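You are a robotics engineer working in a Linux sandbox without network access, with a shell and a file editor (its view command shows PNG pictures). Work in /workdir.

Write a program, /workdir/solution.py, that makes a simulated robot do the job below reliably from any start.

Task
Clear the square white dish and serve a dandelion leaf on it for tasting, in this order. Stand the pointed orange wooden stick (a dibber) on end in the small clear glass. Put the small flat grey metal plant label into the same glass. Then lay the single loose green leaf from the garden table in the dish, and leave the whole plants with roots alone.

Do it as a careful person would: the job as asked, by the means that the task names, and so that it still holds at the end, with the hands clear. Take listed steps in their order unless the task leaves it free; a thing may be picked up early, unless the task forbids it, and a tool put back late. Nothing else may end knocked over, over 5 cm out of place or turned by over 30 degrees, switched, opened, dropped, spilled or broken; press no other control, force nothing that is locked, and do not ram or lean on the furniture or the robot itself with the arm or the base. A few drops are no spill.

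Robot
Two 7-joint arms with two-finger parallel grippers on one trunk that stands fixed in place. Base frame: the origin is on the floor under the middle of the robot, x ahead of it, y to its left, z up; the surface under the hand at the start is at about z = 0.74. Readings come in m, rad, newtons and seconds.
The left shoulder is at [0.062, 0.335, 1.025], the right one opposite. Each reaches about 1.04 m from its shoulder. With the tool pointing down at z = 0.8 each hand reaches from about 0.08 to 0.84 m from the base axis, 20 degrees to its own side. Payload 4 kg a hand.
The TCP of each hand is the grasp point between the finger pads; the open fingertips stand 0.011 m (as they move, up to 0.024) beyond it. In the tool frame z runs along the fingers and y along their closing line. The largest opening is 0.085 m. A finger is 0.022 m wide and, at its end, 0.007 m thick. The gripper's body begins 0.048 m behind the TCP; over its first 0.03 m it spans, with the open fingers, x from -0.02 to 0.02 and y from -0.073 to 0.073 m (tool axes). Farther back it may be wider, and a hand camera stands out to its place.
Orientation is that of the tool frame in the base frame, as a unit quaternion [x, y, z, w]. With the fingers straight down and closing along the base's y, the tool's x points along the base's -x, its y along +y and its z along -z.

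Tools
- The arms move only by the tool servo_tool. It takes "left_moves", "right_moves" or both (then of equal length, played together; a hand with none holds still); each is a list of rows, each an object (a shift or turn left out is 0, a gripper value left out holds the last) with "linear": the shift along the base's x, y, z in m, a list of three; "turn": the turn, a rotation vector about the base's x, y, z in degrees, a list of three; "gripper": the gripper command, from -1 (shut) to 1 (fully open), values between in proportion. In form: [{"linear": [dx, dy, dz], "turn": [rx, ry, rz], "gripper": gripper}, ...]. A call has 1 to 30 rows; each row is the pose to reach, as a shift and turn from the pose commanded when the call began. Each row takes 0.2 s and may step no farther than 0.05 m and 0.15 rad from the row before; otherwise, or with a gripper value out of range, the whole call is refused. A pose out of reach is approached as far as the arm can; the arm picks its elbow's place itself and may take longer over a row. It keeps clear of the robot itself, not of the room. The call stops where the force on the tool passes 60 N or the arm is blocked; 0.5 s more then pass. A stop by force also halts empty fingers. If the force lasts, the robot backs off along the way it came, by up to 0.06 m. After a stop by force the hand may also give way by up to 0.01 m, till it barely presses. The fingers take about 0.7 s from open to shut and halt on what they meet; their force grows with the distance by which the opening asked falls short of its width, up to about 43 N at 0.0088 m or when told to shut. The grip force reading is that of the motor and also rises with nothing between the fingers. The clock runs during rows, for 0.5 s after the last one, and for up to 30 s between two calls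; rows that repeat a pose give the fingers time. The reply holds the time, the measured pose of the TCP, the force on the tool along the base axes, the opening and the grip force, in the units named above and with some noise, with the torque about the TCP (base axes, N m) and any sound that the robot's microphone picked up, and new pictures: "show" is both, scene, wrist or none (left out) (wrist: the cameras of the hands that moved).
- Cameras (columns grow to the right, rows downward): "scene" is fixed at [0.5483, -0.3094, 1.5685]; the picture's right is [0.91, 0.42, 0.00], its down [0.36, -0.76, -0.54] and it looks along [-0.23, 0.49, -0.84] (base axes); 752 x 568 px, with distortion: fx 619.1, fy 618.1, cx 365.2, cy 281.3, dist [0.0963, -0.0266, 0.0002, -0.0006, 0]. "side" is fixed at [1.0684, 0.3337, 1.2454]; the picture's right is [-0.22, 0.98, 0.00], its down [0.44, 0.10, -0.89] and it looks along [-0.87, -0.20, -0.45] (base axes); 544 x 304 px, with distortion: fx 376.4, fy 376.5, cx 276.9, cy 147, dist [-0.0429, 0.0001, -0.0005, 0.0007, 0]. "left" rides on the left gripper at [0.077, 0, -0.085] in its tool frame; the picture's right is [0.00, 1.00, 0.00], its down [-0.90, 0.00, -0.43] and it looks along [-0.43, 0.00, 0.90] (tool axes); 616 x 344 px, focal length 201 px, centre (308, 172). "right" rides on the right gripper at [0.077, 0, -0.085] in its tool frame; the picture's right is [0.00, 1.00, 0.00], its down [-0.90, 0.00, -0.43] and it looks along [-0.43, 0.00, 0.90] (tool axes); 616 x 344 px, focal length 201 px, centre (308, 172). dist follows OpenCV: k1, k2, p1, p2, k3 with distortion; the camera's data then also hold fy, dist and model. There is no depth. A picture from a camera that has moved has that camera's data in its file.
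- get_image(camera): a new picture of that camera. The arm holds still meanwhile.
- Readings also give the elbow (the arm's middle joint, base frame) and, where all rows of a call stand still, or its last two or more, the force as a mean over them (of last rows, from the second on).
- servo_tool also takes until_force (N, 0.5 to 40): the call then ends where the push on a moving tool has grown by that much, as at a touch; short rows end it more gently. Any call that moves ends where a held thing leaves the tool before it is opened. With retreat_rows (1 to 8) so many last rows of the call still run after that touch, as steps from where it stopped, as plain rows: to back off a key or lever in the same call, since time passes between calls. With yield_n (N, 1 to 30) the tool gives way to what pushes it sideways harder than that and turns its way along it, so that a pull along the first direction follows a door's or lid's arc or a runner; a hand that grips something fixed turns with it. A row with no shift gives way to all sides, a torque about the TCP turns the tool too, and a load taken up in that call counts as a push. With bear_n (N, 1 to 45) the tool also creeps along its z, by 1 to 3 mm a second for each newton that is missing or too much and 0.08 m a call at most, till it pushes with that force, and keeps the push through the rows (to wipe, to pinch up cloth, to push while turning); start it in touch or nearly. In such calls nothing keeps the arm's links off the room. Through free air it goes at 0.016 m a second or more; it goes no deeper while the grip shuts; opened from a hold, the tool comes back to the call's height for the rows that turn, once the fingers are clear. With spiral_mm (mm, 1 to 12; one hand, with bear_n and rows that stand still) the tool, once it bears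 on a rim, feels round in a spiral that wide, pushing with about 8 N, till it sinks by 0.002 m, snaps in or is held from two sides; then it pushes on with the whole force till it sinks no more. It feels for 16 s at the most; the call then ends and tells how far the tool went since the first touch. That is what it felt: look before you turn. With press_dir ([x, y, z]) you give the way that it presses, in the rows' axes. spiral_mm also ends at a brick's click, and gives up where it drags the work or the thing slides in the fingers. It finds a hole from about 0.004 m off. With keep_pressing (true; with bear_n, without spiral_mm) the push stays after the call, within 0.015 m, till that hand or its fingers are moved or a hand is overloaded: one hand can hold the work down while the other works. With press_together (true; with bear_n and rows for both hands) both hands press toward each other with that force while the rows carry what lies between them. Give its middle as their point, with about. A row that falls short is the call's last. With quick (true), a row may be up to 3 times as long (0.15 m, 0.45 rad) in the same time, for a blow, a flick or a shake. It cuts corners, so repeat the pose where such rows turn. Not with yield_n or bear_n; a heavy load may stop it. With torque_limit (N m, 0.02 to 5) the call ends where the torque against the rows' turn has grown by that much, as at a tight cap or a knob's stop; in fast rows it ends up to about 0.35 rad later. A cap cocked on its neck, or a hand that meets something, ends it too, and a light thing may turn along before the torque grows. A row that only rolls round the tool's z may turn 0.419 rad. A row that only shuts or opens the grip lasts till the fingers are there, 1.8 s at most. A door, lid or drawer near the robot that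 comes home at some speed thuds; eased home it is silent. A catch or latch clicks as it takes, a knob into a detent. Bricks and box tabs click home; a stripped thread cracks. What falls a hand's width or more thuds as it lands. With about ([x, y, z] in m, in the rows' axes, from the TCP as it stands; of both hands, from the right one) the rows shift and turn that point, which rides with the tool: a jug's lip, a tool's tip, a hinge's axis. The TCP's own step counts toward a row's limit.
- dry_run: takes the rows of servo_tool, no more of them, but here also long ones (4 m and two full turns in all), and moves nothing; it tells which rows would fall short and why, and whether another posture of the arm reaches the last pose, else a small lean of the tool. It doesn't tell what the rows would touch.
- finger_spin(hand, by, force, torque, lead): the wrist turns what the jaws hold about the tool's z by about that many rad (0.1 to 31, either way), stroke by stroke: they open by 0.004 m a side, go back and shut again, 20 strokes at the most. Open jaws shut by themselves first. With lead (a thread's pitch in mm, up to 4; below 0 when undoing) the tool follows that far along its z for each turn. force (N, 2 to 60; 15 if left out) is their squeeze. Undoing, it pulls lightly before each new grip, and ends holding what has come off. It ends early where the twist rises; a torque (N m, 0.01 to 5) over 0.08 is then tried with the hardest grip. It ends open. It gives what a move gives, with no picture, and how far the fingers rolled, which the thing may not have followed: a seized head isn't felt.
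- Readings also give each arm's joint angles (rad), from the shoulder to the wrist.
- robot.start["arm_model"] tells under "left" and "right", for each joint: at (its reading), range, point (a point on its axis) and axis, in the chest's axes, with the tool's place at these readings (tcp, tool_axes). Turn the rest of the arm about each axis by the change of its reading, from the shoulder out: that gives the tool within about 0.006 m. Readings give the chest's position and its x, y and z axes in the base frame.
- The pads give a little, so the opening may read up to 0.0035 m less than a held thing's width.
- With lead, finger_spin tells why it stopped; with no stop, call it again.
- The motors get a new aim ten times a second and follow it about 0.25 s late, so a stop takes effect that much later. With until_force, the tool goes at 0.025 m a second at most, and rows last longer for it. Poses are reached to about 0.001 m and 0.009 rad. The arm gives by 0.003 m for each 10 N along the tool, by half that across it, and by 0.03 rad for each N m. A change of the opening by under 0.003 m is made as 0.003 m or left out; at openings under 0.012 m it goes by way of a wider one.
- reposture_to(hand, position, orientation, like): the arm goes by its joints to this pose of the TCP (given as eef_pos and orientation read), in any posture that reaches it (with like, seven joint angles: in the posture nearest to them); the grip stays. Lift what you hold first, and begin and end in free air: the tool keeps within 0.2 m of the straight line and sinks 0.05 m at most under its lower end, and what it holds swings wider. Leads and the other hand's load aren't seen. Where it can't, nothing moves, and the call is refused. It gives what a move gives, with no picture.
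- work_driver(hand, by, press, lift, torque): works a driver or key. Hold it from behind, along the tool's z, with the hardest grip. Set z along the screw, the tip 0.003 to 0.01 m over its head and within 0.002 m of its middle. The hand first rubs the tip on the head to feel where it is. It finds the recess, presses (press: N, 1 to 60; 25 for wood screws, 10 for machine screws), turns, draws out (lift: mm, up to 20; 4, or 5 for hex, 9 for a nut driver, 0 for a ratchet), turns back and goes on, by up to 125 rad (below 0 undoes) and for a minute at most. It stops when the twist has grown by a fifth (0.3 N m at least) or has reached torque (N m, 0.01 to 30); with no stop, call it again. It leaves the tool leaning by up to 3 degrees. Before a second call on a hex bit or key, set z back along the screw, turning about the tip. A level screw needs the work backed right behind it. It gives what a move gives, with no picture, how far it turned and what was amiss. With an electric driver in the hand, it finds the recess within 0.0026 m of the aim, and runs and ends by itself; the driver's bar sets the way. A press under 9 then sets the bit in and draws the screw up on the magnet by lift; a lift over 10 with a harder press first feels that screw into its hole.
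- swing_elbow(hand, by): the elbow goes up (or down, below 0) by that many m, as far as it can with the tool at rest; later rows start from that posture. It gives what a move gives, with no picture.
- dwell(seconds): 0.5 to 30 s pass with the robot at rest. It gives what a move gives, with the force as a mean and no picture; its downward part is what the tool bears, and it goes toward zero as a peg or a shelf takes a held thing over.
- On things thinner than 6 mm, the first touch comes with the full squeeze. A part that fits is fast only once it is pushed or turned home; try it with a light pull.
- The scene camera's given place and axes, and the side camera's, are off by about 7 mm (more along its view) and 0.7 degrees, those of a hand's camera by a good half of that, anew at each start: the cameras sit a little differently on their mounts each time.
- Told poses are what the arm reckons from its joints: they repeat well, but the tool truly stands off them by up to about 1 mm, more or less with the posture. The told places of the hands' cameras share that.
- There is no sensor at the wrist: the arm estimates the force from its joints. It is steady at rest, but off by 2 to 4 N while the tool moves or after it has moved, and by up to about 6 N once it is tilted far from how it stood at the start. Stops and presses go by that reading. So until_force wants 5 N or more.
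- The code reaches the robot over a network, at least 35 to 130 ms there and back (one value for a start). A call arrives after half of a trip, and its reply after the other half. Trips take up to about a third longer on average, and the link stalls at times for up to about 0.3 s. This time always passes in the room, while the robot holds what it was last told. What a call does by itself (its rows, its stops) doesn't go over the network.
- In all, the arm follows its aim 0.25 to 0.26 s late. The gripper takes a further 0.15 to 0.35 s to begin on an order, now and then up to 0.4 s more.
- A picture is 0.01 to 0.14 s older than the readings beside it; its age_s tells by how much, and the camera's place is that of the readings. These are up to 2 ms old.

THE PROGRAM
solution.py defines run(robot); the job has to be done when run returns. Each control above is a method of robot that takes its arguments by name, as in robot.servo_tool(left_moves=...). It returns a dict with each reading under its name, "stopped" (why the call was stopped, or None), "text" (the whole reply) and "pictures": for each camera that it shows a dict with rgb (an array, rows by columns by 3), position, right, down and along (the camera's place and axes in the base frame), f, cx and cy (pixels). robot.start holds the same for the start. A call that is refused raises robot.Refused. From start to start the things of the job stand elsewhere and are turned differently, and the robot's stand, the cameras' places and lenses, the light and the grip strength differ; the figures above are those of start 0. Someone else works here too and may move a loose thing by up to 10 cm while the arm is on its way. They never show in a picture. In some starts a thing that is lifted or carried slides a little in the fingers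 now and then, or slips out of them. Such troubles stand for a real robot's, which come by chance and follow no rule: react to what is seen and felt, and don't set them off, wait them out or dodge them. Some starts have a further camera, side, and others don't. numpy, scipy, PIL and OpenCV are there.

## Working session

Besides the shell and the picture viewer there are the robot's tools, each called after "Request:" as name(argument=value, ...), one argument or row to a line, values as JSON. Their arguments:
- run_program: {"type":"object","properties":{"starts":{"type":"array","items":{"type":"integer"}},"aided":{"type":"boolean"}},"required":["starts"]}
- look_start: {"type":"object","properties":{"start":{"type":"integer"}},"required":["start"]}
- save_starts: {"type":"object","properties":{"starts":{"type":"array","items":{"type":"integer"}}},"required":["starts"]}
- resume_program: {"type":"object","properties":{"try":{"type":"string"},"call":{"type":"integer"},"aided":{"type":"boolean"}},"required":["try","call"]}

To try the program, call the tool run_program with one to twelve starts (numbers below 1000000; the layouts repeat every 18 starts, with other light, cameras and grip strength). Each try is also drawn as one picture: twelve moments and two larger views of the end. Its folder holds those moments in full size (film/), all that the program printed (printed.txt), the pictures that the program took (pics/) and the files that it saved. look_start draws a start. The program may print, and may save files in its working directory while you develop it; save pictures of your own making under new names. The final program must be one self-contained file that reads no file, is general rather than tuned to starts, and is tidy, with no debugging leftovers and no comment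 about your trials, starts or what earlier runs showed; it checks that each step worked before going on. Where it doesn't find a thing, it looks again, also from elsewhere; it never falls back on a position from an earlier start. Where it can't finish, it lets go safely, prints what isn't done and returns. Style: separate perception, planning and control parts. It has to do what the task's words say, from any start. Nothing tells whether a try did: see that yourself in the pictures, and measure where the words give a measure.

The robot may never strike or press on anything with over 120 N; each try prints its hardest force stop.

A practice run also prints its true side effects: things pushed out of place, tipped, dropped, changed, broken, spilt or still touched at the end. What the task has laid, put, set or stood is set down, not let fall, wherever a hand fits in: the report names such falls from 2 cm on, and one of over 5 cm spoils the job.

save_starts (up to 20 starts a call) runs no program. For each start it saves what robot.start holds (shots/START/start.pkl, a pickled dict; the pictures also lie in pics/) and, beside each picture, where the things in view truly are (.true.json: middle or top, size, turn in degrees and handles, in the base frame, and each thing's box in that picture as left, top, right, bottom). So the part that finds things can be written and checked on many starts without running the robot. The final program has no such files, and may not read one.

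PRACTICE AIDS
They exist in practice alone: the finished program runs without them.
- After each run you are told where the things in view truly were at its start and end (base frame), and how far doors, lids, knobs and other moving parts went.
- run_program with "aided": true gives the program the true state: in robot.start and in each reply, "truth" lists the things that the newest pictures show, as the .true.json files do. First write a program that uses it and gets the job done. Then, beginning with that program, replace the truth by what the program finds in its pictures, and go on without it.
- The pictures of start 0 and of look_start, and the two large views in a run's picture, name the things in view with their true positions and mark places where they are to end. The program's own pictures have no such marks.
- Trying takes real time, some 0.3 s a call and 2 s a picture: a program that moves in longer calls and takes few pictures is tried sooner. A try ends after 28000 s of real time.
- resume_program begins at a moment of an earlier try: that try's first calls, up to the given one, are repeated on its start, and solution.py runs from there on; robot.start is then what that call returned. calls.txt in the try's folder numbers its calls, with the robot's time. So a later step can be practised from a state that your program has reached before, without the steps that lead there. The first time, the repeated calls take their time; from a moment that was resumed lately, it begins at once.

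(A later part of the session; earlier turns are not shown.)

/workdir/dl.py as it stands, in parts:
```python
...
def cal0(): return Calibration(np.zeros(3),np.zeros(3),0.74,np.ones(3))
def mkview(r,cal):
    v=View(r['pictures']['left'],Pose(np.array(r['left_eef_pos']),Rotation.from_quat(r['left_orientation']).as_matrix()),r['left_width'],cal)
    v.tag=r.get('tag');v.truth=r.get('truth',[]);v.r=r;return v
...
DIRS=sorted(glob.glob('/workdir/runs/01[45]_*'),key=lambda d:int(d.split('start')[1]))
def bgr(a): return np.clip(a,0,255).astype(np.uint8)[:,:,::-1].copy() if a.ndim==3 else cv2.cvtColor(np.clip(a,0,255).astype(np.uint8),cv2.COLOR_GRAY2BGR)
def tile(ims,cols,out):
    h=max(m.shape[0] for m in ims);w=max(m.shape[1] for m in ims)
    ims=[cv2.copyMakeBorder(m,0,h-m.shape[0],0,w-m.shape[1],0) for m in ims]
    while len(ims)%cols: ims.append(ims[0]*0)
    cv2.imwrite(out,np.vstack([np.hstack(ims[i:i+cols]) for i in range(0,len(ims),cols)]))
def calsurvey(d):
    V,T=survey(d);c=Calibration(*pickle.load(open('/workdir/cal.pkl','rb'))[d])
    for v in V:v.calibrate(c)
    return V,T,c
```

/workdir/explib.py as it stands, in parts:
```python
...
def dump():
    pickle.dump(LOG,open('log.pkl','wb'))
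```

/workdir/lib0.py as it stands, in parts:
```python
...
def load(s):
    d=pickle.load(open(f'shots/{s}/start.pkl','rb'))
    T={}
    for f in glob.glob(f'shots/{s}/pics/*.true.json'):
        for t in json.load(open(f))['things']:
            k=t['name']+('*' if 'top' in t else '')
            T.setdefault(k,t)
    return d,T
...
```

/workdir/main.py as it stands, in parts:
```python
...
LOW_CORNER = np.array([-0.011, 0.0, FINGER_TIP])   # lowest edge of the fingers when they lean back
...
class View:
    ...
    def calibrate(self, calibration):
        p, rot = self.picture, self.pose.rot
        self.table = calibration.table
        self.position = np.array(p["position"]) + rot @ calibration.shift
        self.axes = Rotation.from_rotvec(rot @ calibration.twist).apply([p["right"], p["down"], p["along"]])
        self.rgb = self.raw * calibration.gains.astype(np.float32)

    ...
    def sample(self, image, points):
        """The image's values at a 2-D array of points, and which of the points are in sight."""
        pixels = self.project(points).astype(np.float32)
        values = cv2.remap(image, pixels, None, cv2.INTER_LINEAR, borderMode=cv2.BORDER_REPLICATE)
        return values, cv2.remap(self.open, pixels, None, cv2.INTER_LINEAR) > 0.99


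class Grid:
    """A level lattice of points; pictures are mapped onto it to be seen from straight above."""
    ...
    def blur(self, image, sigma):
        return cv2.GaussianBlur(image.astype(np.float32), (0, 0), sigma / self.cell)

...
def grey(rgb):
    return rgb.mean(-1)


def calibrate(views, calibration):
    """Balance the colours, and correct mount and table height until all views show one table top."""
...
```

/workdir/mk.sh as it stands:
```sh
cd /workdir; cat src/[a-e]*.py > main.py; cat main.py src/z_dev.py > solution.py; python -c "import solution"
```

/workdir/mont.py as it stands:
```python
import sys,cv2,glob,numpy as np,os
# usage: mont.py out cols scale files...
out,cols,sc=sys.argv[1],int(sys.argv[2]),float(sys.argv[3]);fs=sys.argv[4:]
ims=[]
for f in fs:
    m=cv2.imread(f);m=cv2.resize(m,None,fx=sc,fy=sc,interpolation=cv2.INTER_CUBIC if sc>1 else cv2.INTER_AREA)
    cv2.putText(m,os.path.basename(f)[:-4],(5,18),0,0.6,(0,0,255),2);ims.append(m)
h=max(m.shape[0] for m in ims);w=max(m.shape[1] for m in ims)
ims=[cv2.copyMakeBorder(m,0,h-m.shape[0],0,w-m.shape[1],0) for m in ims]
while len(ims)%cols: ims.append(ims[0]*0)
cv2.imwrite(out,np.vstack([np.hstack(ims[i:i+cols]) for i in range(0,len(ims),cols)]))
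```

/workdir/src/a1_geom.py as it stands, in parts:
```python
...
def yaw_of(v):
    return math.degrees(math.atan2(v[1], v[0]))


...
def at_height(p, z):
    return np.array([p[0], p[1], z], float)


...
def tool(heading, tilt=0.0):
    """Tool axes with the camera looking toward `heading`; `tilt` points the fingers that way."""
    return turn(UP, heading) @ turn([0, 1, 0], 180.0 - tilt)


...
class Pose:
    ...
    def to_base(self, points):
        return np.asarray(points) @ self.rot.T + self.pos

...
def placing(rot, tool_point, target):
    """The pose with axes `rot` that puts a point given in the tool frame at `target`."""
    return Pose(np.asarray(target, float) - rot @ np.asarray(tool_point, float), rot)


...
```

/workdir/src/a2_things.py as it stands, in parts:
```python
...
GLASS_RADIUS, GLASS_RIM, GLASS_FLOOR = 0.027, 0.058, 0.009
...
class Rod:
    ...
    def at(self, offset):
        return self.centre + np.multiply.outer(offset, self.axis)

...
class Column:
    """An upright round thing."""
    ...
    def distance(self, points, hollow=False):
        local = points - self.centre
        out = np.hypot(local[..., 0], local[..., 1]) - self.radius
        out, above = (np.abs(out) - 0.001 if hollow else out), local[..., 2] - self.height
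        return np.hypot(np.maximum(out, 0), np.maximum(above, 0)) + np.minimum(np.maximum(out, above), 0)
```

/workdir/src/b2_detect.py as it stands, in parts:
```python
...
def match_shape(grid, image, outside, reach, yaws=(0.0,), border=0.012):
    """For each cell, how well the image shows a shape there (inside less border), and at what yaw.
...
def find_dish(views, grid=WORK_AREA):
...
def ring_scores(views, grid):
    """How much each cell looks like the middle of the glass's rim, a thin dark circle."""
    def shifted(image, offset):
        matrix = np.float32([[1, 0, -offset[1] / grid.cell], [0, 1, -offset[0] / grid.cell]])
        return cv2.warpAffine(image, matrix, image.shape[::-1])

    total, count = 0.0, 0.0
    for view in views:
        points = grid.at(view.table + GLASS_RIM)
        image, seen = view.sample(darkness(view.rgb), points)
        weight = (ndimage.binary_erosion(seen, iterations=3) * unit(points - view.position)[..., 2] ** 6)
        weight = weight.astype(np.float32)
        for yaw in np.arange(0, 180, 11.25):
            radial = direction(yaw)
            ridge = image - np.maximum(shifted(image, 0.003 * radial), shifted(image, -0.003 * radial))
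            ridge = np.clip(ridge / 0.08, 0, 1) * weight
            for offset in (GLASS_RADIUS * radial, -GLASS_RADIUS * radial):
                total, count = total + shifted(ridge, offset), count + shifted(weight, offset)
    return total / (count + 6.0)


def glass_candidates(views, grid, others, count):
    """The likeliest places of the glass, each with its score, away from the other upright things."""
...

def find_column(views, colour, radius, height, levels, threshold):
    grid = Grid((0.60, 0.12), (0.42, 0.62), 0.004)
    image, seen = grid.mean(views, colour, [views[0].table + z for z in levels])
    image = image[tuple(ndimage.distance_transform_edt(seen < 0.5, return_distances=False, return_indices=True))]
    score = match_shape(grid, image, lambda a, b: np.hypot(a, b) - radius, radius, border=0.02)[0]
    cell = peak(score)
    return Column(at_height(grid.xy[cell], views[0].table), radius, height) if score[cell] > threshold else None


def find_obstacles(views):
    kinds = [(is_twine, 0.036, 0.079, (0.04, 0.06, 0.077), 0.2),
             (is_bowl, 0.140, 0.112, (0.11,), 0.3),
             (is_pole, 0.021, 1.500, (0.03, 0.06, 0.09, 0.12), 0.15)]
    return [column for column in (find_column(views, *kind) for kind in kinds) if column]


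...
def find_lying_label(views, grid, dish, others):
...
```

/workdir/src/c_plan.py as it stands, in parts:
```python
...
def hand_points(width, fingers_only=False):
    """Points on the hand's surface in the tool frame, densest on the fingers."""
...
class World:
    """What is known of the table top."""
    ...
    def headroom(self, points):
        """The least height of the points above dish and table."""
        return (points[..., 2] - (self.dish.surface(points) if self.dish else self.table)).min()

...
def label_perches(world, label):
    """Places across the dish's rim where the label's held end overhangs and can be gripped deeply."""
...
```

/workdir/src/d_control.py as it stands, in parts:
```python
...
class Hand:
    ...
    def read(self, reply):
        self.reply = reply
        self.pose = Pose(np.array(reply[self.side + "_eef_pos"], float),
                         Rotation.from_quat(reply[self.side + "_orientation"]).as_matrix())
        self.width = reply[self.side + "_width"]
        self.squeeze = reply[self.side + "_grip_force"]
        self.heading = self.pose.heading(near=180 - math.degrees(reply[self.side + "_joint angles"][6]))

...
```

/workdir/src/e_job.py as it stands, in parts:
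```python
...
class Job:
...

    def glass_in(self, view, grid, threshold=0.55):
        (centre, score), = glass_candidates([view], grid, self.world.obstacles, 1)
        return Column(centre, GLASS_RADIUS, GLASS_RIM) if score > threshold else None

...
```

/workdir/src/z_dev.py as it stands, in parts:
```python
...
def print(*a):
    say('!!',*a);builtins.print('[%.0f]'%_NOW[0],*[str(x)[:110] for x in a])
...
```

```bash
cd /workdir; cat runs/016_start30/out.txt | cut -c1-220 | head -40; wc -l src/*; ls runs/016_start30/pics | grep png | tr '\n' ' '
```

```text
[ 29.4 c19] calibrate 4.7s (-1.9,0.6,2.5) (-0.29,-0.06,-0.23) 0.7417
[ 29.4 c19] find_obstacles 0.4s ['(504,40)', '(712,460)', '(752,12)']
[ 29.4 c19] find_dish 0.5s (526.5,142.4,741.7) 71.5 c0.75 | T (527,141,749) 71.0 1 
[ 29.4 c19] find_lying_dibber 1.8s (480.0,114.0,761.4) yaw 162.2 el 6.0 c0.45 | T (480,113,760) 161.0 5 
[ 29.4 c19] find_leaf 0.2s (471.6,-167.8,743.7) yaw -51.0 el 0.0 | T (470,-171,741)   0.744
[ 29.4 c19] glass_candidates 1.8s [('(468.5,298.5)', 0.62), ('(495.5,-228.0)', 0.23), ('(561.5,60.0)', 0.23)] | T (470,297,769) 34.0 0 
[ 42.8 c21] chose a viewpoint (426.6,298.5,863.8) h180 z(0.17,-0.00,-0.98) room 149.0
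[ 43.6 c22] glass_candidates 0.1s [('(468.5,298.5)', 0.55)] | T (470,297,769) 34.0 0 
[ 47.8 c24] chose a viewpoint (453.6,-228.0,863.8) h180 z(0.17,-0.00,-0.98) room 175.4
[ 48.5 c25] glass_candidates 0.1s [('(585.5,-183.0)', 0.37)] 
[ 51.5 c27] chose a viewpoint (519.6,60.0,863.8) h180 z(0.17,-0.00,-0.98) room 30.3
[ 52.3 c28] glass_candidates 0.1s [('(644.0,55.5)', 0.51)] 
[ 55.7 c30] chose a viewpoint (342.5,-250.0,913.6) h180 z(0.17,-0.00,-0.98) room 255.6
[ 56.5 c31] glass_candidates 0.1s [('(438.5,-193.0)', 0.26)] 
[ 59.1 c33] chose a viewpoint (342.5,-50.0,913.6) h180 z(0.17,-0.00,-0.98) room 144.8
[ 59.8 c34] glass_candidates 0.1s [('(354.5,-65.0)', 0.28)] 
[ 62.2 c36] chose a viewpoint (342.5,150.0,913.6) h180 z(0.17,-0.00,-0.98) room 150.0
[ 63.0 c37] glass_candidates 0.1s [('(470.0,298.5)', 0.42)] | T (470,297,769) 34.0 0 
[ 65.6 c39] chose a viewpoint (342.5,350.0,913.6) h180 z(0.17,-0.00,-0.98) room 220.5
[ 66.4 c40] glass_candidates 0.1s [('(468.5,299.0)', 0.58)] | T (470,297,769) 34.0 0 
[ 68.5 c42] chose a viewpoint (425.7,299.0,853.9) h180 z(0.17,-0.00,-0.98) room 142.5
[ 69.3 c43] glass_candidates 0.0s [('(468.5,299.0)', 0.51)] | T (470,297,769) 34.0 0 
[ 71.7 c45] chose a viewpoint (522.5,400.0,913.6) h180 z(0.17,-0.00,-0.98) room 63.0
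[ 72.5 c46] glass_candidates 0.1s [('(468.5,298.0)', 0.29)] | T (470,297,769) 34.0 0 
[ 75.0 c48] chose a viewpoint (522.5,200.0,913.6) h180 z(0.17,-0.00,-0.98) room 108.7
[ 75.8 c49] glass_candidates 0.1s [('(650.0,87.5)', 0.32)] | T (470,297,769) 34.0 0 
[ 78.2 c51] chose a viewpoint (522.5,0.0,913.6) h180 z(0.17,-0.00,-0.98) room 80.1
[ 79.0 c52] glass_candidates 0.1s [('(648.5,40.5)', 0.38)] 
[ 81.6 c54] chose a viewpoint (522.5,-200.0,913.6) h180 z(0.17,-0.00,-0.98) room 170.8
[ 82.4 c55] glass_candidates 0.1s [('(612.5,-96.5)', 0.28)] 
[ 82.4 c55] Traceback (most recent call last):
  File "solution.py", line 1332, in run
    try: _run(_Spy(robot))
         ~~~~^^^^^^^^^^^^^
  File "solution.py", line 1270, in run
    Job(robot).run()
    ~~~~~~~~~~~~~~^^
  File "solution.py", line 1256, in run
    self.survey()
    ~~~~~~~~~~~^^
  114 src/a1_geom.py
   67 src/a2_things.py
  158 src/b1_camera.py
  329 src/b2_detect.py
  232 src/c_plan.py
   65 src/d_control.py
  305 src/e_job.py
   35 src/survey1.py
   66 src/z_dev.py
 1371 total
000_left.png 000_right.png 000_scene.png 000_side.png 005_left.png 008_left.png 012_left.png 015_left.png 019_left.png 022_left.png 026_left.png 030_left.png 034_left.png 038_left.png 041_left.png 045_left.png 048_left.png 052_left.png 055_left.png 059_left.png 062_left.png 066_left.png 
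```

```bash
cd /workdir; python mont.py v/a.png 2 1 runs/016_start30/pics/0{22,30,41,45}_left.png; cat runs/016_start30/calls.txt | sed -n 1,28p | cut -c1-120
```

```text
1 4.6 s servo_tool
2 4.7 s dry_run
3 8.9 s servo_tool
4 9.7 s servo_tool
5 9.8 s dry_run
6 13.0 s servo_tool
7 13.8 s servo_tool
8 13.9 s dry_run
9 17.7 s servo_tool
10 18.5 s servo_tool
11 18.6 s dry_run
12 20.8 s servo_tool
13 21.6 s servo_tool
14 21.7 s dry_run
15 24.7 s servo_tool
16 25.4 s servo_tool
17 25.6 s dry_run
18 28.6 s servo_tool
19 29.4 s servo_tool
20 38.4 s dry_run
21 42.8 s servo_tool
22 43.6 s servo_tool
23 43.8 s dry_run
24 47.8 s servo_tool
25 48.5 s servo_tool
26 48.7 s dry_run
27 51.5 s servo_tool
28 52.3 s servo_tool
```

View /workdir/v/a.png

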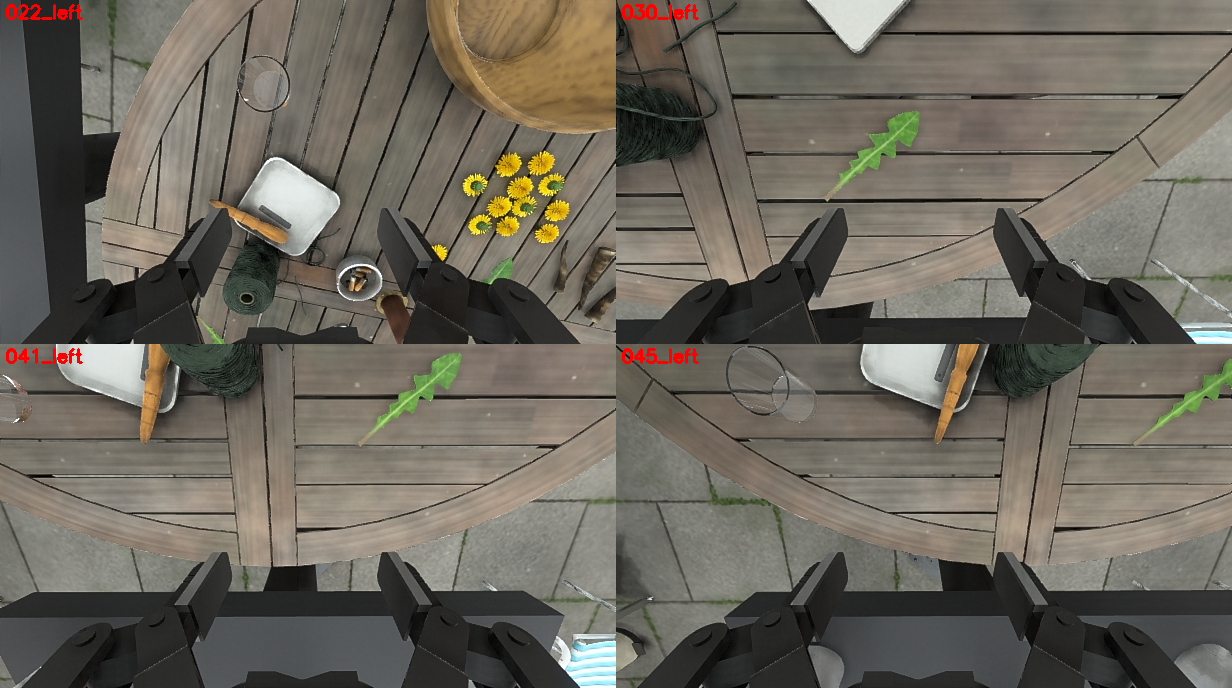

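```bash
cd /workdir; cat >> dl.py <<'E'
def runviews(d):
    L=pickle.load(open(d+'/log.pkl','rb'));V=[]
    for i,(n,k,r) in enumerate(L):
        if r.get('pictures') and 'left' in r['pictures']:
            v=mkview(r,cal0());v.call=i;V.append(v)
    return V,L
def tru(v,name):
    for t in v.truth:
        if t['name']==name and 'top' not in t:return t
E
python - <<'E'
p='src/b2_detect.py';s=open(p).read()
s=s.replace("""        weight = (ndimage""","""        image = grid.blur(image, 0.0007)
        weight = (ndimage""")
s=s.replace("""            ridge = np.clip(ridge / 0.08, 0, 1) * weight
""","""            ridge = np.maximum(shifted(ridge, 0.0006 * radial), shifted(ridge, -0.0006 * radial))
            ridge = np.clip(ridge / 0.08, 0, 1) * weight
""")
open(p,'w').write(s)
E
cat > t4.py <<'E'
from dl import *
V,L=runviews('runs/016_start30')
for S in (V[:7],V[:8],V[:10],V[1:7]):
    c=calibrate(S,cal0());print(len(S),c.shift,c.table)
c=calibrate(V[:7],cal0())
for v in V:v.calibrate(c)
O=find_obstacles(V[:7])
for cell in (0.0015,0.001):
  print([[round(s,2) for g,s in glass_candidates([v],Grid(v.position[:2],0.2,cell),O,2)] for v in V[7:]])
v=V[7];r=np.arange(0.022,0.032,0.0005);th=np.radians(np.arange(0,360,5))
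P=np.array([0.4685,0.2985,c.table+0.058])+r[:,None,None]*np.stack([np.cos(th),np.sin(th),0*th],-1)
print(np.c_[r*1000,np.median(v.sample(grey(v.rgb),P)[0],1)].T)
for d in DIRS:
    V,T,c=calsurvey(d);O=find_obstacles(V[:6])
    print([round(s,2) for g,s in glass_candidates(V[:6],Grid((0.5,0.15),(0.3,0.45),0.0015),O,2)],[[round(s,2) for g,s in glass_candidates([v],Grid(v.position[:2],0.2,0.001),O,2)] for v in V[6:]])
E
python t4.py; python mont.py v/a.png 2 1 runs/016_start30/pics/0{26,34}_left.png
```

```text
7 [-0.0019  0.0006  0.0025] 0.7417327535428319
8 [-0.0022  0.0006  0.0024] 0.7416385021541565
10 [-0.0021  0.0008  0.0027] 0.7414422490217281
6 [-0.0022  0.0007  0.0026] 0.7415064602316275
[[0.73, 0.31], [0.38, 0.27], [0.52, 0.33], [0.27, 0.26], [0.35, 0.33], [0.45, 0.34], [0.7, 0.32], [0.7, 0.29], [0.35, 0.28], [0.34, 0.31], [0.43, 0.37], [0.31, 0.31]]
[[0.76, 0.38], [0.39, 0.28], [0.54, 0.36], [0.27, 0.27], [0.37, 0.36], [0.48, 0.38], [0.68, 0.35], [0.75, 0.35], [0.42, 0.31], [0.4, 0.34], [0.42, 0.39], [0.33, 0.31]]
[[ 22.      22.5     23.      23.5     24.      24.5     25.      25.5     26.      26.5     27.      27.5     28.      28.5     29.      29.5     30.
   30.5     31.      31.5     32.    ]
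 [121.3258 120.7059 119.8566 120.0545 120.5523 121.1456 120.5085 116.316   82.9854  78.0408  71.3278  95.9555 114.3864 118.1833 116.4469 115.2584 114.048
  115.1668 114.3735 114.4339 114.1909]]
[0.49, 0.28] [[0.77, 0.37], [0.4, 0.37], [0.42, 0.31], [0.26, 0.26]]
[0.72, 0.3] [[0.82, 0.35], [0.38, 0.38], [0.38, 0.34], [0.3, 0.28]]
[0.5, 0.27] [[0.78, 0.29], [0.38, 0.36], [0.35, 0.32], [0.29, 0.27]]
[0.55, 0.27] [[0.82, 0.36], [0.37, 0.32], [0.37, 0.34], [0.28, 0.27]]
[0.55, 0.29] [[0.8, 0.4], [0.37, 0.35], [0.38, 0.34], [0.29, 0.29]]
[0.68, 0.3] [[0.83, 0.35], [0.42, 0.36], [0.34, 0.31], [0.33, 0.28]]
[0.73, 0.27] [[0.78, 0.31], [0.35, 0.34], [0.4, 0.32], [0.29, 0.26]]
[0.69, 0.3] [[0.79, 0.36], [0.39, 0.33], [0.36, 0.34], [0.29, 0.27]]
[0.33, 0.23] [[0.74, 0.42], [0.39, 0.33], [0.39, 0.32], [0.28, 0.27]]
[0.75, 0.33] [[0.81, 0.41], [0.52, 0.41], [0.36, 0.36], [0.29, 0.28]]
[0.65, 0.25] [[0.76, 0.31], [0.38, 0.33], [0.33, 0.32], [0.3, 0.26]]
```

View /workdir/v/a.png

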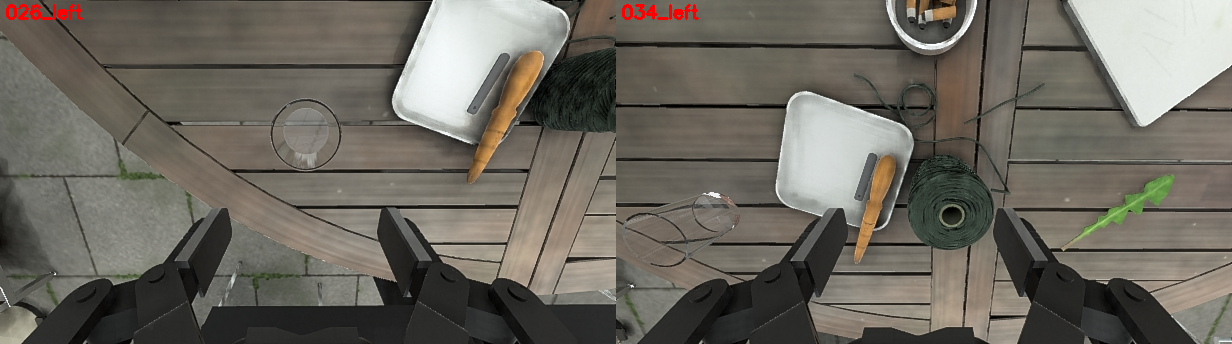

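```bash
cd /workdir; python - <<'E'
p='src/b2_detect.py';s=open(p).read()
s=s.replace("def find_column(views, colour, radius, height, levels, threshold):\n    grid = Grid((0.60, 0.12), (0.42, 0.62), 0.004)","def find_column(views, colour, radius, wall, height, levels, threshold):\n    \"\"\"A round thing whose outer `wall` shows the colour at the given levels.\"\"\"\n    grid = Grid((0.60, 0.12), (0.42, 0.62), 0.003)")
s=s.replace("score = match_shape(grid, image, lambda a, b: np.hypot(a, b) - radius, radius, border=0.02)[0]","score = match_shape(grid, image, lambda a, b: np.abs(np.hypot(a, b) - radius + wall / 2) - wall / 2,\n                        radius, border=0.02)[0]")
a=s.index("    kinds = [(is_twine");b=s.index("    return [column for column in (find_col")
s=s[:a]+"""    kinds = [(is_twine, 0.036, 0.036, 0.079, (0.04, 0.06, 0.077), 0.2),    # spool
             (is_bowl, 0.140, 0.140, 0.112, (0.11,), 0.3),                 # salad bowl
             (is_pole, 0.021, 0.021, 1.500, (0.03, 0.06, 0.09, 0.12), 0.15),   # parasol pole
             (is_white, 0.040, 0.006, 0.027, (0.026,), 0.25)]              # ashtray
"""+s[b:]
open(p,'w').write(s)
p='src/e_job.py';s=open(p).read()
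s=s.replace("threshold=0.55","threshold=0.58")
open(p,'w').write(s)
E
cat > t4.py <<'E'
from dl import *
import dl
pk=dl.peak
def peak(s): print('%.2f'%s.max(),end=' ');return pk(s)
dl.peak=peak
for d in DIRS:
    V,T,c=calsurvey(d);o=np.array(T['wooden dibber']['centre'])-[0.48,0.162,0.76]
    print([(k.centre-o)[:2].round(3) for k in find_obstacles(V[:6])])
E
python t4.py | sed 's/array//g'; sh mk.sh
```

```text
0.61 0.67 0.58 0.38 [([0.507, 0.087]), ([0.708, 0.51 ]), ([0.756, 0.054]), ([0.669, 0.102])]
0.61 0.78 0.56 0.41 [([0.504, 0.082]), ([0.708, 0.508]), ([0.753, 0.052]), ([0.669, 0.1  ])]
0.60 0.53 0.73 0.49 [([0.505, 0.082]), ([ 0.847, -0.233]), ([0.76 , 0.055]), ([0.67 , 0.103])]
0.61 0.68 0.58 0.44 [([0.507, 0.083]), ([0.912, 0.626]), ([0.756, 0.05 ]), ([0.669, 0.098])]
0.60 0.89 0.56 0.43 [([0.506, 0.087]), ([0.71, 0.51]), ([0.755, 0.054]), ([0.668, 0.102])]
0.61 0.73 0.57 0.45 [([0.504, 0.082]), ([0.711, 0.508]), ([0.753, 0.052]), ([0.669, 0.1  ])]
0.63 0.68 0.57 0.40 [([0.504, 0.082]), ([0.705, 0.508]), ([0.753, 0.052]), ([0.669, 0.1  ])]
0.59 0.64 0.52 0.40 [([0.505, 0.084]), ([0.691, 0.498]), ([0.757, 0.054]), ([0.67 , 0.102])]
0.62 0.67 0.58 0.44 [([0.507, 0.086]), ([ 0.906, -0.367]), ([0.756, 0.053]), ([0.669, 0.104])]
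0.62 0.65 0.57 0.46 [([0.504, 0.082]), ([0.705, 0.505]), ([0.753, 0.052]), ([0.669, 0.1  ])]
0.63 0.60 0.62 0.51 [([0.504, 0.088]), ([0.708, 0.508]), ([0.75 , 0.055]), ([0.669, 0.103])]
```

Request:
run_program(
  starts=[30],
  aided=true,
)

```text
start 30: the program crashed; ended at 93 s after 58 calls; force stops 0; side effects: none; picture: runs/017_start30/film.png
truly, at the start (base frame, m): wooden dibber middle [0.48, 0.113, 0.76], turned 161.0 degrees; small glass top [0.47, 0.297, 0.749], turned 34.0 degrees; zinc plant label middle [0.514, 0.121, 0.747], turned -22.0 degrees; dandelion leaf middle [0.47, -0.171, 0.741], its own corners [[0.418, -0.118, 0.741], [0.481, -0.215, 0.743], [0.514, -0.204, 0.743], [0.423, -0.114, 0.741]], 100% lying open; dish top [0.527, 0.141, 0.746], turned 71.0 degrees; small glass middle [0.47, 0.297, 0.769], turned 34.0 degrees; twine spool middle [0.506, 0.036, 0.778], turned 90.0 degrees; twine end middle [0.552, 0.032, 0.752]; square dish middle [0.527, 0.141, 0.749], turned 71.0 degrees; short twine middle [0.591, -0.023, 0.741]; twine coil middle [0.592, 0.064, 0.742]; wooden salad bowl middle [0.715, 0.46, 0.795], turned 90.0 degrees; cigarette stub middle [0.661, 0.046, 0.76], turned 98.0 degrees; cigarette stub middle [0.668, 0.036, 0.753], turned 170.0 degrees; cigarette stub middle [0.675, 0.048, 0.76], turned 78.0 degrees; cigarette stub middle [0.674, 0.047, 0.753], turned -174.0 degrees
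truly, at the end (base frame, m): wooden dibber middle [0.479, 0.318, 0.813], turned 59.0 degrees; small glass top [0.471, 0.3, 0.749], turned 34.0 degrees; zinc plant label middle [0.514, 0.121, 0.747], turned -22.0 degrees; dandelion leaf middle [0.47, -0.171, 0.741], its own corners [[0.418, -0.118, 0.741], [0.481, -0.215, 0.743], [0.514, -0.204, 0.743], [0.423, -0.114, 0.741]], 100% lying open; dish top [0.527, 0.141, 0.746], turned 71.0 degrees; square dish middle [0.527, 0.141, 0.749], turned 71.0 degrees; twine spool middle [0.506, 0.036, 0.778], turned 90.0 degrees; twine end middle [0.552, 0.032, 0.752]; small glass middle [0.471, 0.3, 0.769], turned 34.0 degrees; twine coil middle [0.592, 0.064, 0.742]; cigarette stub middle [0.661, 0.046, 0.76], turned 98.0 degrees; cigarette stub middle [0.672, 0.069, 0.753], turned -178.0 degrees; cigarette stub middle [0.667, 0.058, 0.753], turned 174.0 degrees; short twine middle [0.591, -0.023, 0.741]; ashtray middle [0.67, 0.052, 0.753], turned 90.0 degrees; cigarette stub middle [0.675, 0.048, 0.76], turned 78.0 degrees
[92] there is no clear way to the label
Traceback (most recent call last):
  File "solution.py", line 1265, in run
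    step()
    ~~~~^^
  File "solution.py", line 1211, in put_label
    held = self.pick_label()
  File "solution.py", line 1187, in pick_label
    label = self.perch_label(label)
  File "solution.py", line 1153, in perch_label
    pinch, label, perch = self.first_feasible(
                          ~~~~~~~~~~~~~~~~~~~^
  File "solution.py", line 1332, in _ff2
    r=_ff(s,plans,approach,what,**k);a=approach(r);p=a[min(1,len(a)-1)]
  File "solution.py", line 1019, in first_feasible
    raise Setback("there is no clear way to " + what)
<run_path>.Setback: there is no clear way to the label

During handling of the above exception, another exception occurred:

Traceback (most recent call last):
  File "solution.py", line 1337, in run
    try: _run(_Spy(robot))
         ~~~~^^^^^^^^^^^^^
  File "solution.py", line 1275, in run
    Job(robot).run()
    ~~~~~~~~~~~~~~^^
  File "solution.py", line 1269, in run
    self.recover()
    ~~~~~~~~~~~~^^
  File "solution.py", line 1256, in recover
    self.hand.grip(max(self.hand.width + 0.008, 0.02))
    ~~~~~~~~~~~~~~^^^^^^^^^^^^^^^^^^^^^^^^^^^^^^^^^^^^
  File "solution.py", line 953, in grip
    return self.servo([{"gripper": 2 * width / FULL_OPENING - 1}] * rows)
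           ~~~~~~~~~~^^^^^^^^^^^^^^^^^^^^^^^^^^^^^^^^^^^^^^^^^^^^^^^^^^^^
  File "solution.py", line 932, in servo
    self.read(self.robot.servo_tool(**{self.side + "_moves": rows}, **options))
              ~~~~~~~~~~~~~~~~~~~~~^^^^^^^^^^^^^^^^^^^^^^^^^^^^^^^^^^^^^^^^^^^
  File "solution.py", line 1302, in call
    r=getattr(s._r,name)(**k);s._note(name,k,r);return r
Refused: 1.1952941176470584 is not a number from -1 to 1
```

```bash
cd /workdir; cat runs/017_start30/out.txt | cut -c1-200 | grep -v '^  '; python mont.py v/a.png 3 0.8 $(ls runs/017_start30/pics/*left.png | tail -12)
```

```text
[ 29.4 c19] calibrate 5.3s (-2.1,0.5,2.7) (-0.32,-0.03,-0.24) 0.7412
[ 29.4 c19] find_obstacles 0.8s ['(504,39)', '(711,462)', '(753,12)', '(669,51)']
[ 29.4 c19] find_dish 0.5s (526.5,142.4,741.2) 71.3 c0.75 | T (527,141,749) 71.0 1 
[ 29.4 c19] find_lying_dibber 1.8s (480.2,114.0,760.9) yaw 162.1 el 6.0 c0.45 | T (480,113,760) 161.0 5 
[ 29.4 c19] find_leaf 0.2s (471.5,-167.9,743.2) yaw -50.9 el 0.0 | T (470,-171,741)   0.744
[ 29.4 c19] glass_candidates 2.0s [('(468.5,298.5)', 0.68), ('(396.5,-231.0)', 0.25), ('(546.5,-4.5)', 0.24)] | T (470,297,769) 34.0 0 
[ 43.6 c21] chose a viewpoint (426.6,298.5,863.3) h180 z(0.17,-0.00,-0.98) room 149.3
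[ 44.4 c22] glass_candidates 0.1s [('(468.5,298.5)', 0.71)] | T (470,297,769) 34.0 0 
[ 46.8 c24] chose a viewpoint (440.3,126.9,863.3) h162 z(0.17,-0.05,-0.98) room 52.7
[ 47.6 c25] find_dish 0.1s (527.0,142.6,741.2) 71.5 c0.8 | T (527,141,749) 71.0 1 
[ 47.6 c25] find_lying_dibber 0.9s (480.5,113.5,760.9) yaw 161.6 el 6.0 c0.5 | T (480,113,760) 161.0 5 
[ 47.6 c25] dibber_grasps 0.0s 8
[ 50.8 c27] chose the dibber (459.6,120.4,782.7) h162 z(0.10,-0.03,-0.99) room 15.3
[ 51.5 c28] find_dish 0.2s (527.4,142.6,741.2) 71.7 c0.74 | T (527,141,749) 71.0 1 
[ 51.5 c28] find_lying_dibber 0.8s (480.4,113.9,761.0) yaw 161.7 el 6.0 c0.51 | T (480,113,760) 161.0 5 
[ 55.5 c30]    servo (458.8,121.0,783.0) w 0.026 gf 0.0 F [-0.2, 0.6, 0.6] 
[ 57.3 c31]    servo (459.4,121.6,783.3) w 0.0143 gf 23.4 F [-0.4, 0.2, 0.8] 
[ 59.7 c33] find_held_dibber 0.3s (479.2,114.5,813.4) yaw 161.7 el -0.9 c0.87 moved (-0.2,0.0,-9.9) | T (481,113,809) 161.0 5 
[ 59.7 c33] dibber_stand_headings 0.0s 13
[ 59.7 c34]    dry left hand would fall short: row 3, 4, 5, 6 (row 3: joint 6 at its end (1 is at the shoulder); short 
[ 59.7 c35]    dry left hand would fall short: row 3, 4, 5, 6 (row 3: joint 6 at its end (1 is at the shoulder); short 
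[ 59.7 c36]    dry left hand would fall short: row 3, 4, 5, 6 (row 3: joint 6 at its end (1 is at the shoulder); short 
[ 59.7 c37]    dry left hand would fall short: row 3, 4, 5, 6 (row 3: joint 6 at its end (1 is at the shoulder); short 
[ 67.3 c40] chose the glass (470.8,302.4,836.8) h60 z(0.47,0.81,-0.36) room 18.7
[ 68.1 c41] find_held_dibber 0.3s (477.2,313.9,885.4) yaw 59.9 el 70.5 c0.4 moved (-1.2,0.0,-4.8) | T (479,317,880) 55.0 80 
[ 68.1 c41] glass_candidates 0.1s [('(468.5,295.5)', 0.03)] | T (470,297,769) 34.0 0 
[ 70.4 c43] find_held_dibber 0.3s (477.9,314.5,872.9) yaw 58.6 el 75.3 c0.42 moved (0.3,0.0,1.6) | T (480,318,869) 51.0 83 
[ 70.4 c43] glass_candidates 0.1s [('(469.5,296.5)', 0.02)] | T (470,297,769) 34.0 0 
[ 73.2 c45] find_held_dibber 0.3s (477.4,315.0,837.1) yaw 59.9 el 74.6 c0.33 moved (-0.6,-0.0,0.7) | T (479,318,832) 55.0 82 
[ 73.2 c45] glass_candidates 0.1s [('(452.5,259.5)', 0.01)] | T (471,299,770) 34.0 3 
[ 76.5 c47]    servo (470.5,301.8,840.4) w 0.0143 gf 23.4 F [5.3, 1.0, 4.8] stopped in row 5 (left hand): the force on the tool changed by as much
[ 79.2 c49]    servo (470.5,301.8,840.4) w 0.0301 gf 0.0 F [5.3, 1.1, 4.2] 
[ 86.7 c53] chose a viewpoint (476.0,285.5,947.4) h120 z(-0.09,0.15,-0.98) room 131.8
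[ 87.5 c54] find_standing_dibber 0.5s (479.0,318.6,812.7) yaw 59.3 el 79.0 c0.53 | T (479,318,813) 59.0 79 
[ 91.7 c56] chose a viewpoint (486.1,149.9,863.3) h170 z(0.17,-0.03,-0.98) room 42.1
[ 92.5 c57] find_dish 0.1s (526.9,142.8,741.2) 71.3 c0.93 | T (527,141,749) 71.0 1 
[ 92.5 c57] find_lying_label 0.3s (513.7,122.2,747.9) yaw 157.8 el 0.0 c0.66 | T (514,121,747) -22.0 1 
[ 92.5 c57] label_pinches 0.0s 0
[ 92.5 c57] !! there is no clear way to the label
[ 92.5 c57] Traceback (most recent call last):
<run_path>.Setback: there is no clear way to the label

During handling of the above exception, another exception occurred:

Traceback (most recent call last):
Refused: 1.1952941176470584 is not a number from -1 to 1
```

View /workdir/v/a.png

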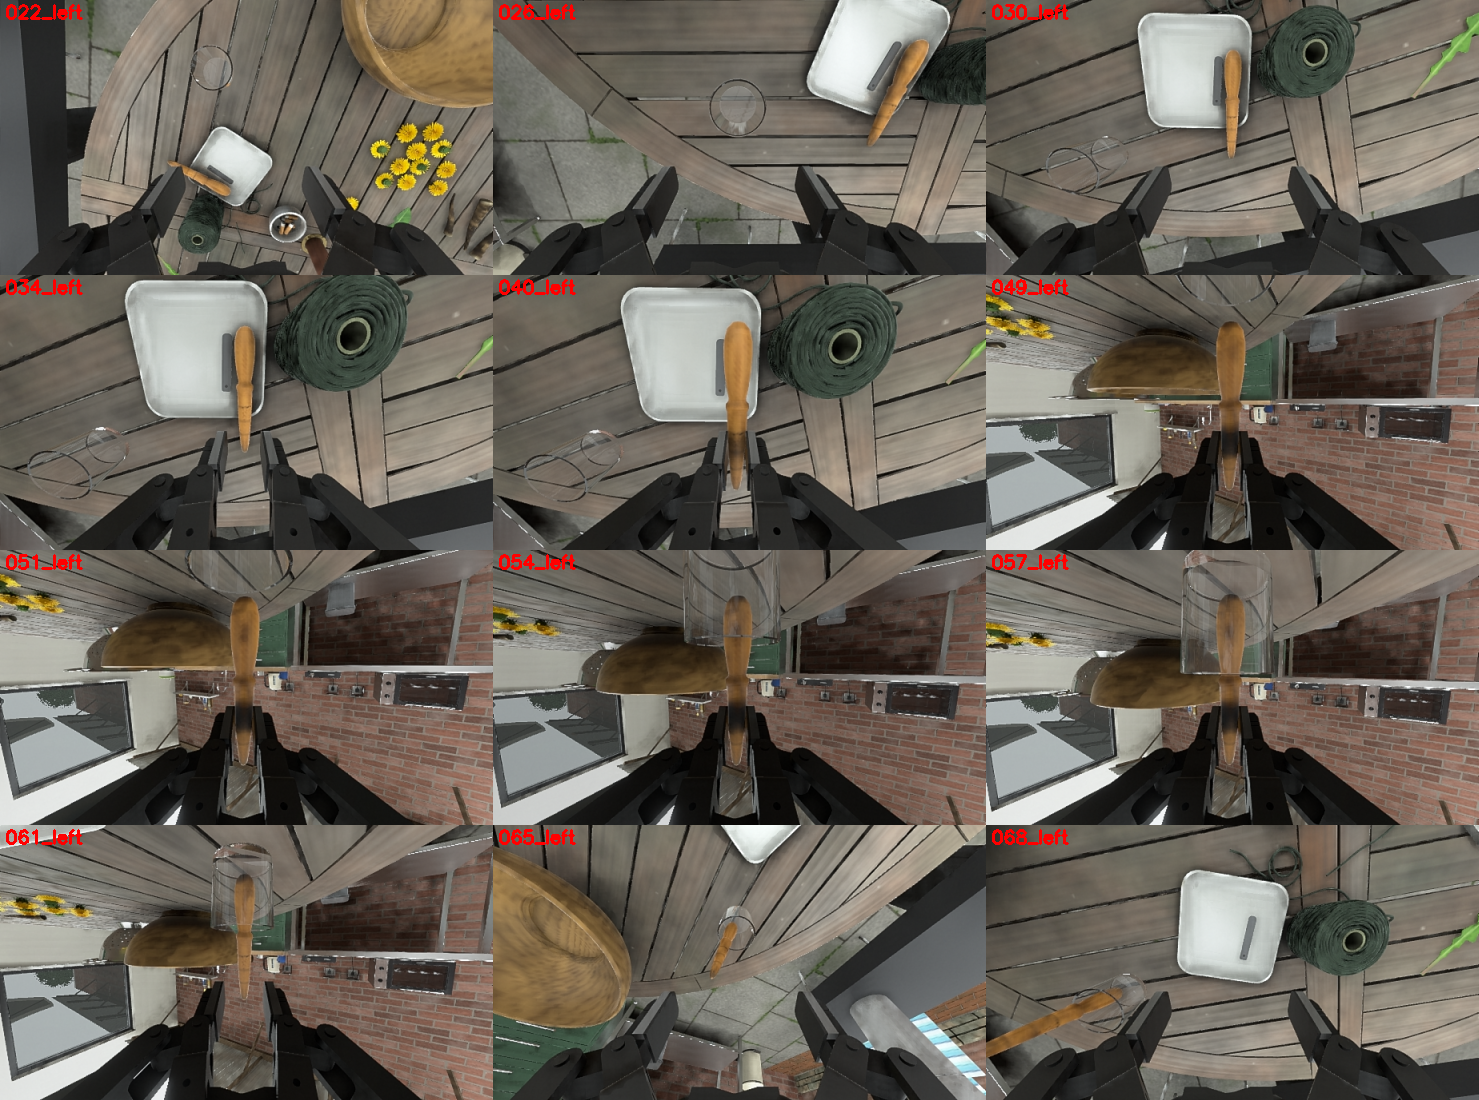

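```bash
cd /workdir; cat > t4.py <<'E'
from dl import *
import dl
V,L=runviews('runs/017_start30')
c=calibrate(V[:7],cal0())
for v in V:v.calibrate(c)
pickle.dump((c.shift,c.twist,c.table,c.gains),open('runs/017_start30/cal.pkl','wb'))
W=World(c.table,find_obstacles(V[:7]),find_dish(V[-1:]),Column(np.array([.4685,.2985,c.table]),GLASS_RADIUS,GLASS_RIM))
lab=find_lying_label(V[-1:],Grid(W.dish.centre[:2],0.15,0.0015),W.dish,[])
for tilt in (-11,-15,-20,-25):
  for off in (0.02,0.025):
    pose=placing(tool(yaw_of(lab.axis),tilt),LOW_CORNER,at_height(lab.at(off),lab.centre[2]-0.001))
    P=pose.to_base(hand_points(0.015));d=W.obstacles[0].distance(P)
    print(tilt,off,round(d.min(),4),hand_points(0.015)[d.argmin()],round(W.headroom(pose.to_base(hand_points(0.015,True))),4),len(label_perches(W,lab)))
ims=[]
for v in V[10:15]:
    ims.append(cv2.resize(np.hstack([bgr(v.rgb[20:300,268:348]*(0.5+0.5*v.open[20:300,268:348,None])+np.array([0,0,60])*(1-v.open[20:300,268:348,None]))]),None,fx=3,fy=3,interpolation=cv2.INTER_CUBIC))
tile(ims,5,'v/a.png')
E
python t4.py
```

```text
-11 0.02 -0.0091 [ 0.02   0.066 -0.032] 0.0 10
-11 0.025 -0.0048 [ 0.02   0.066 -0.032] 0.0 10
-15 0.02 -0.0054 [ 0.02   0.066 -0.032] 0.0 10
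-15 0.025 -0.001 [ 0.02   0.066 -0.032] 0.0 10
-20 0.02 -0.0005 [ 0.02   0.066 -0.032] 0.0 10
-20 0.025 0.0041 [ 0.02   0.066 -0.032] 0.0 10
-25 0.02 0.0046 [ 0.02   0.066 -0.032] 0.0 10
-25 0.025 0.0093 [ 0.02   0.066 -0.032] 0.0 10
```

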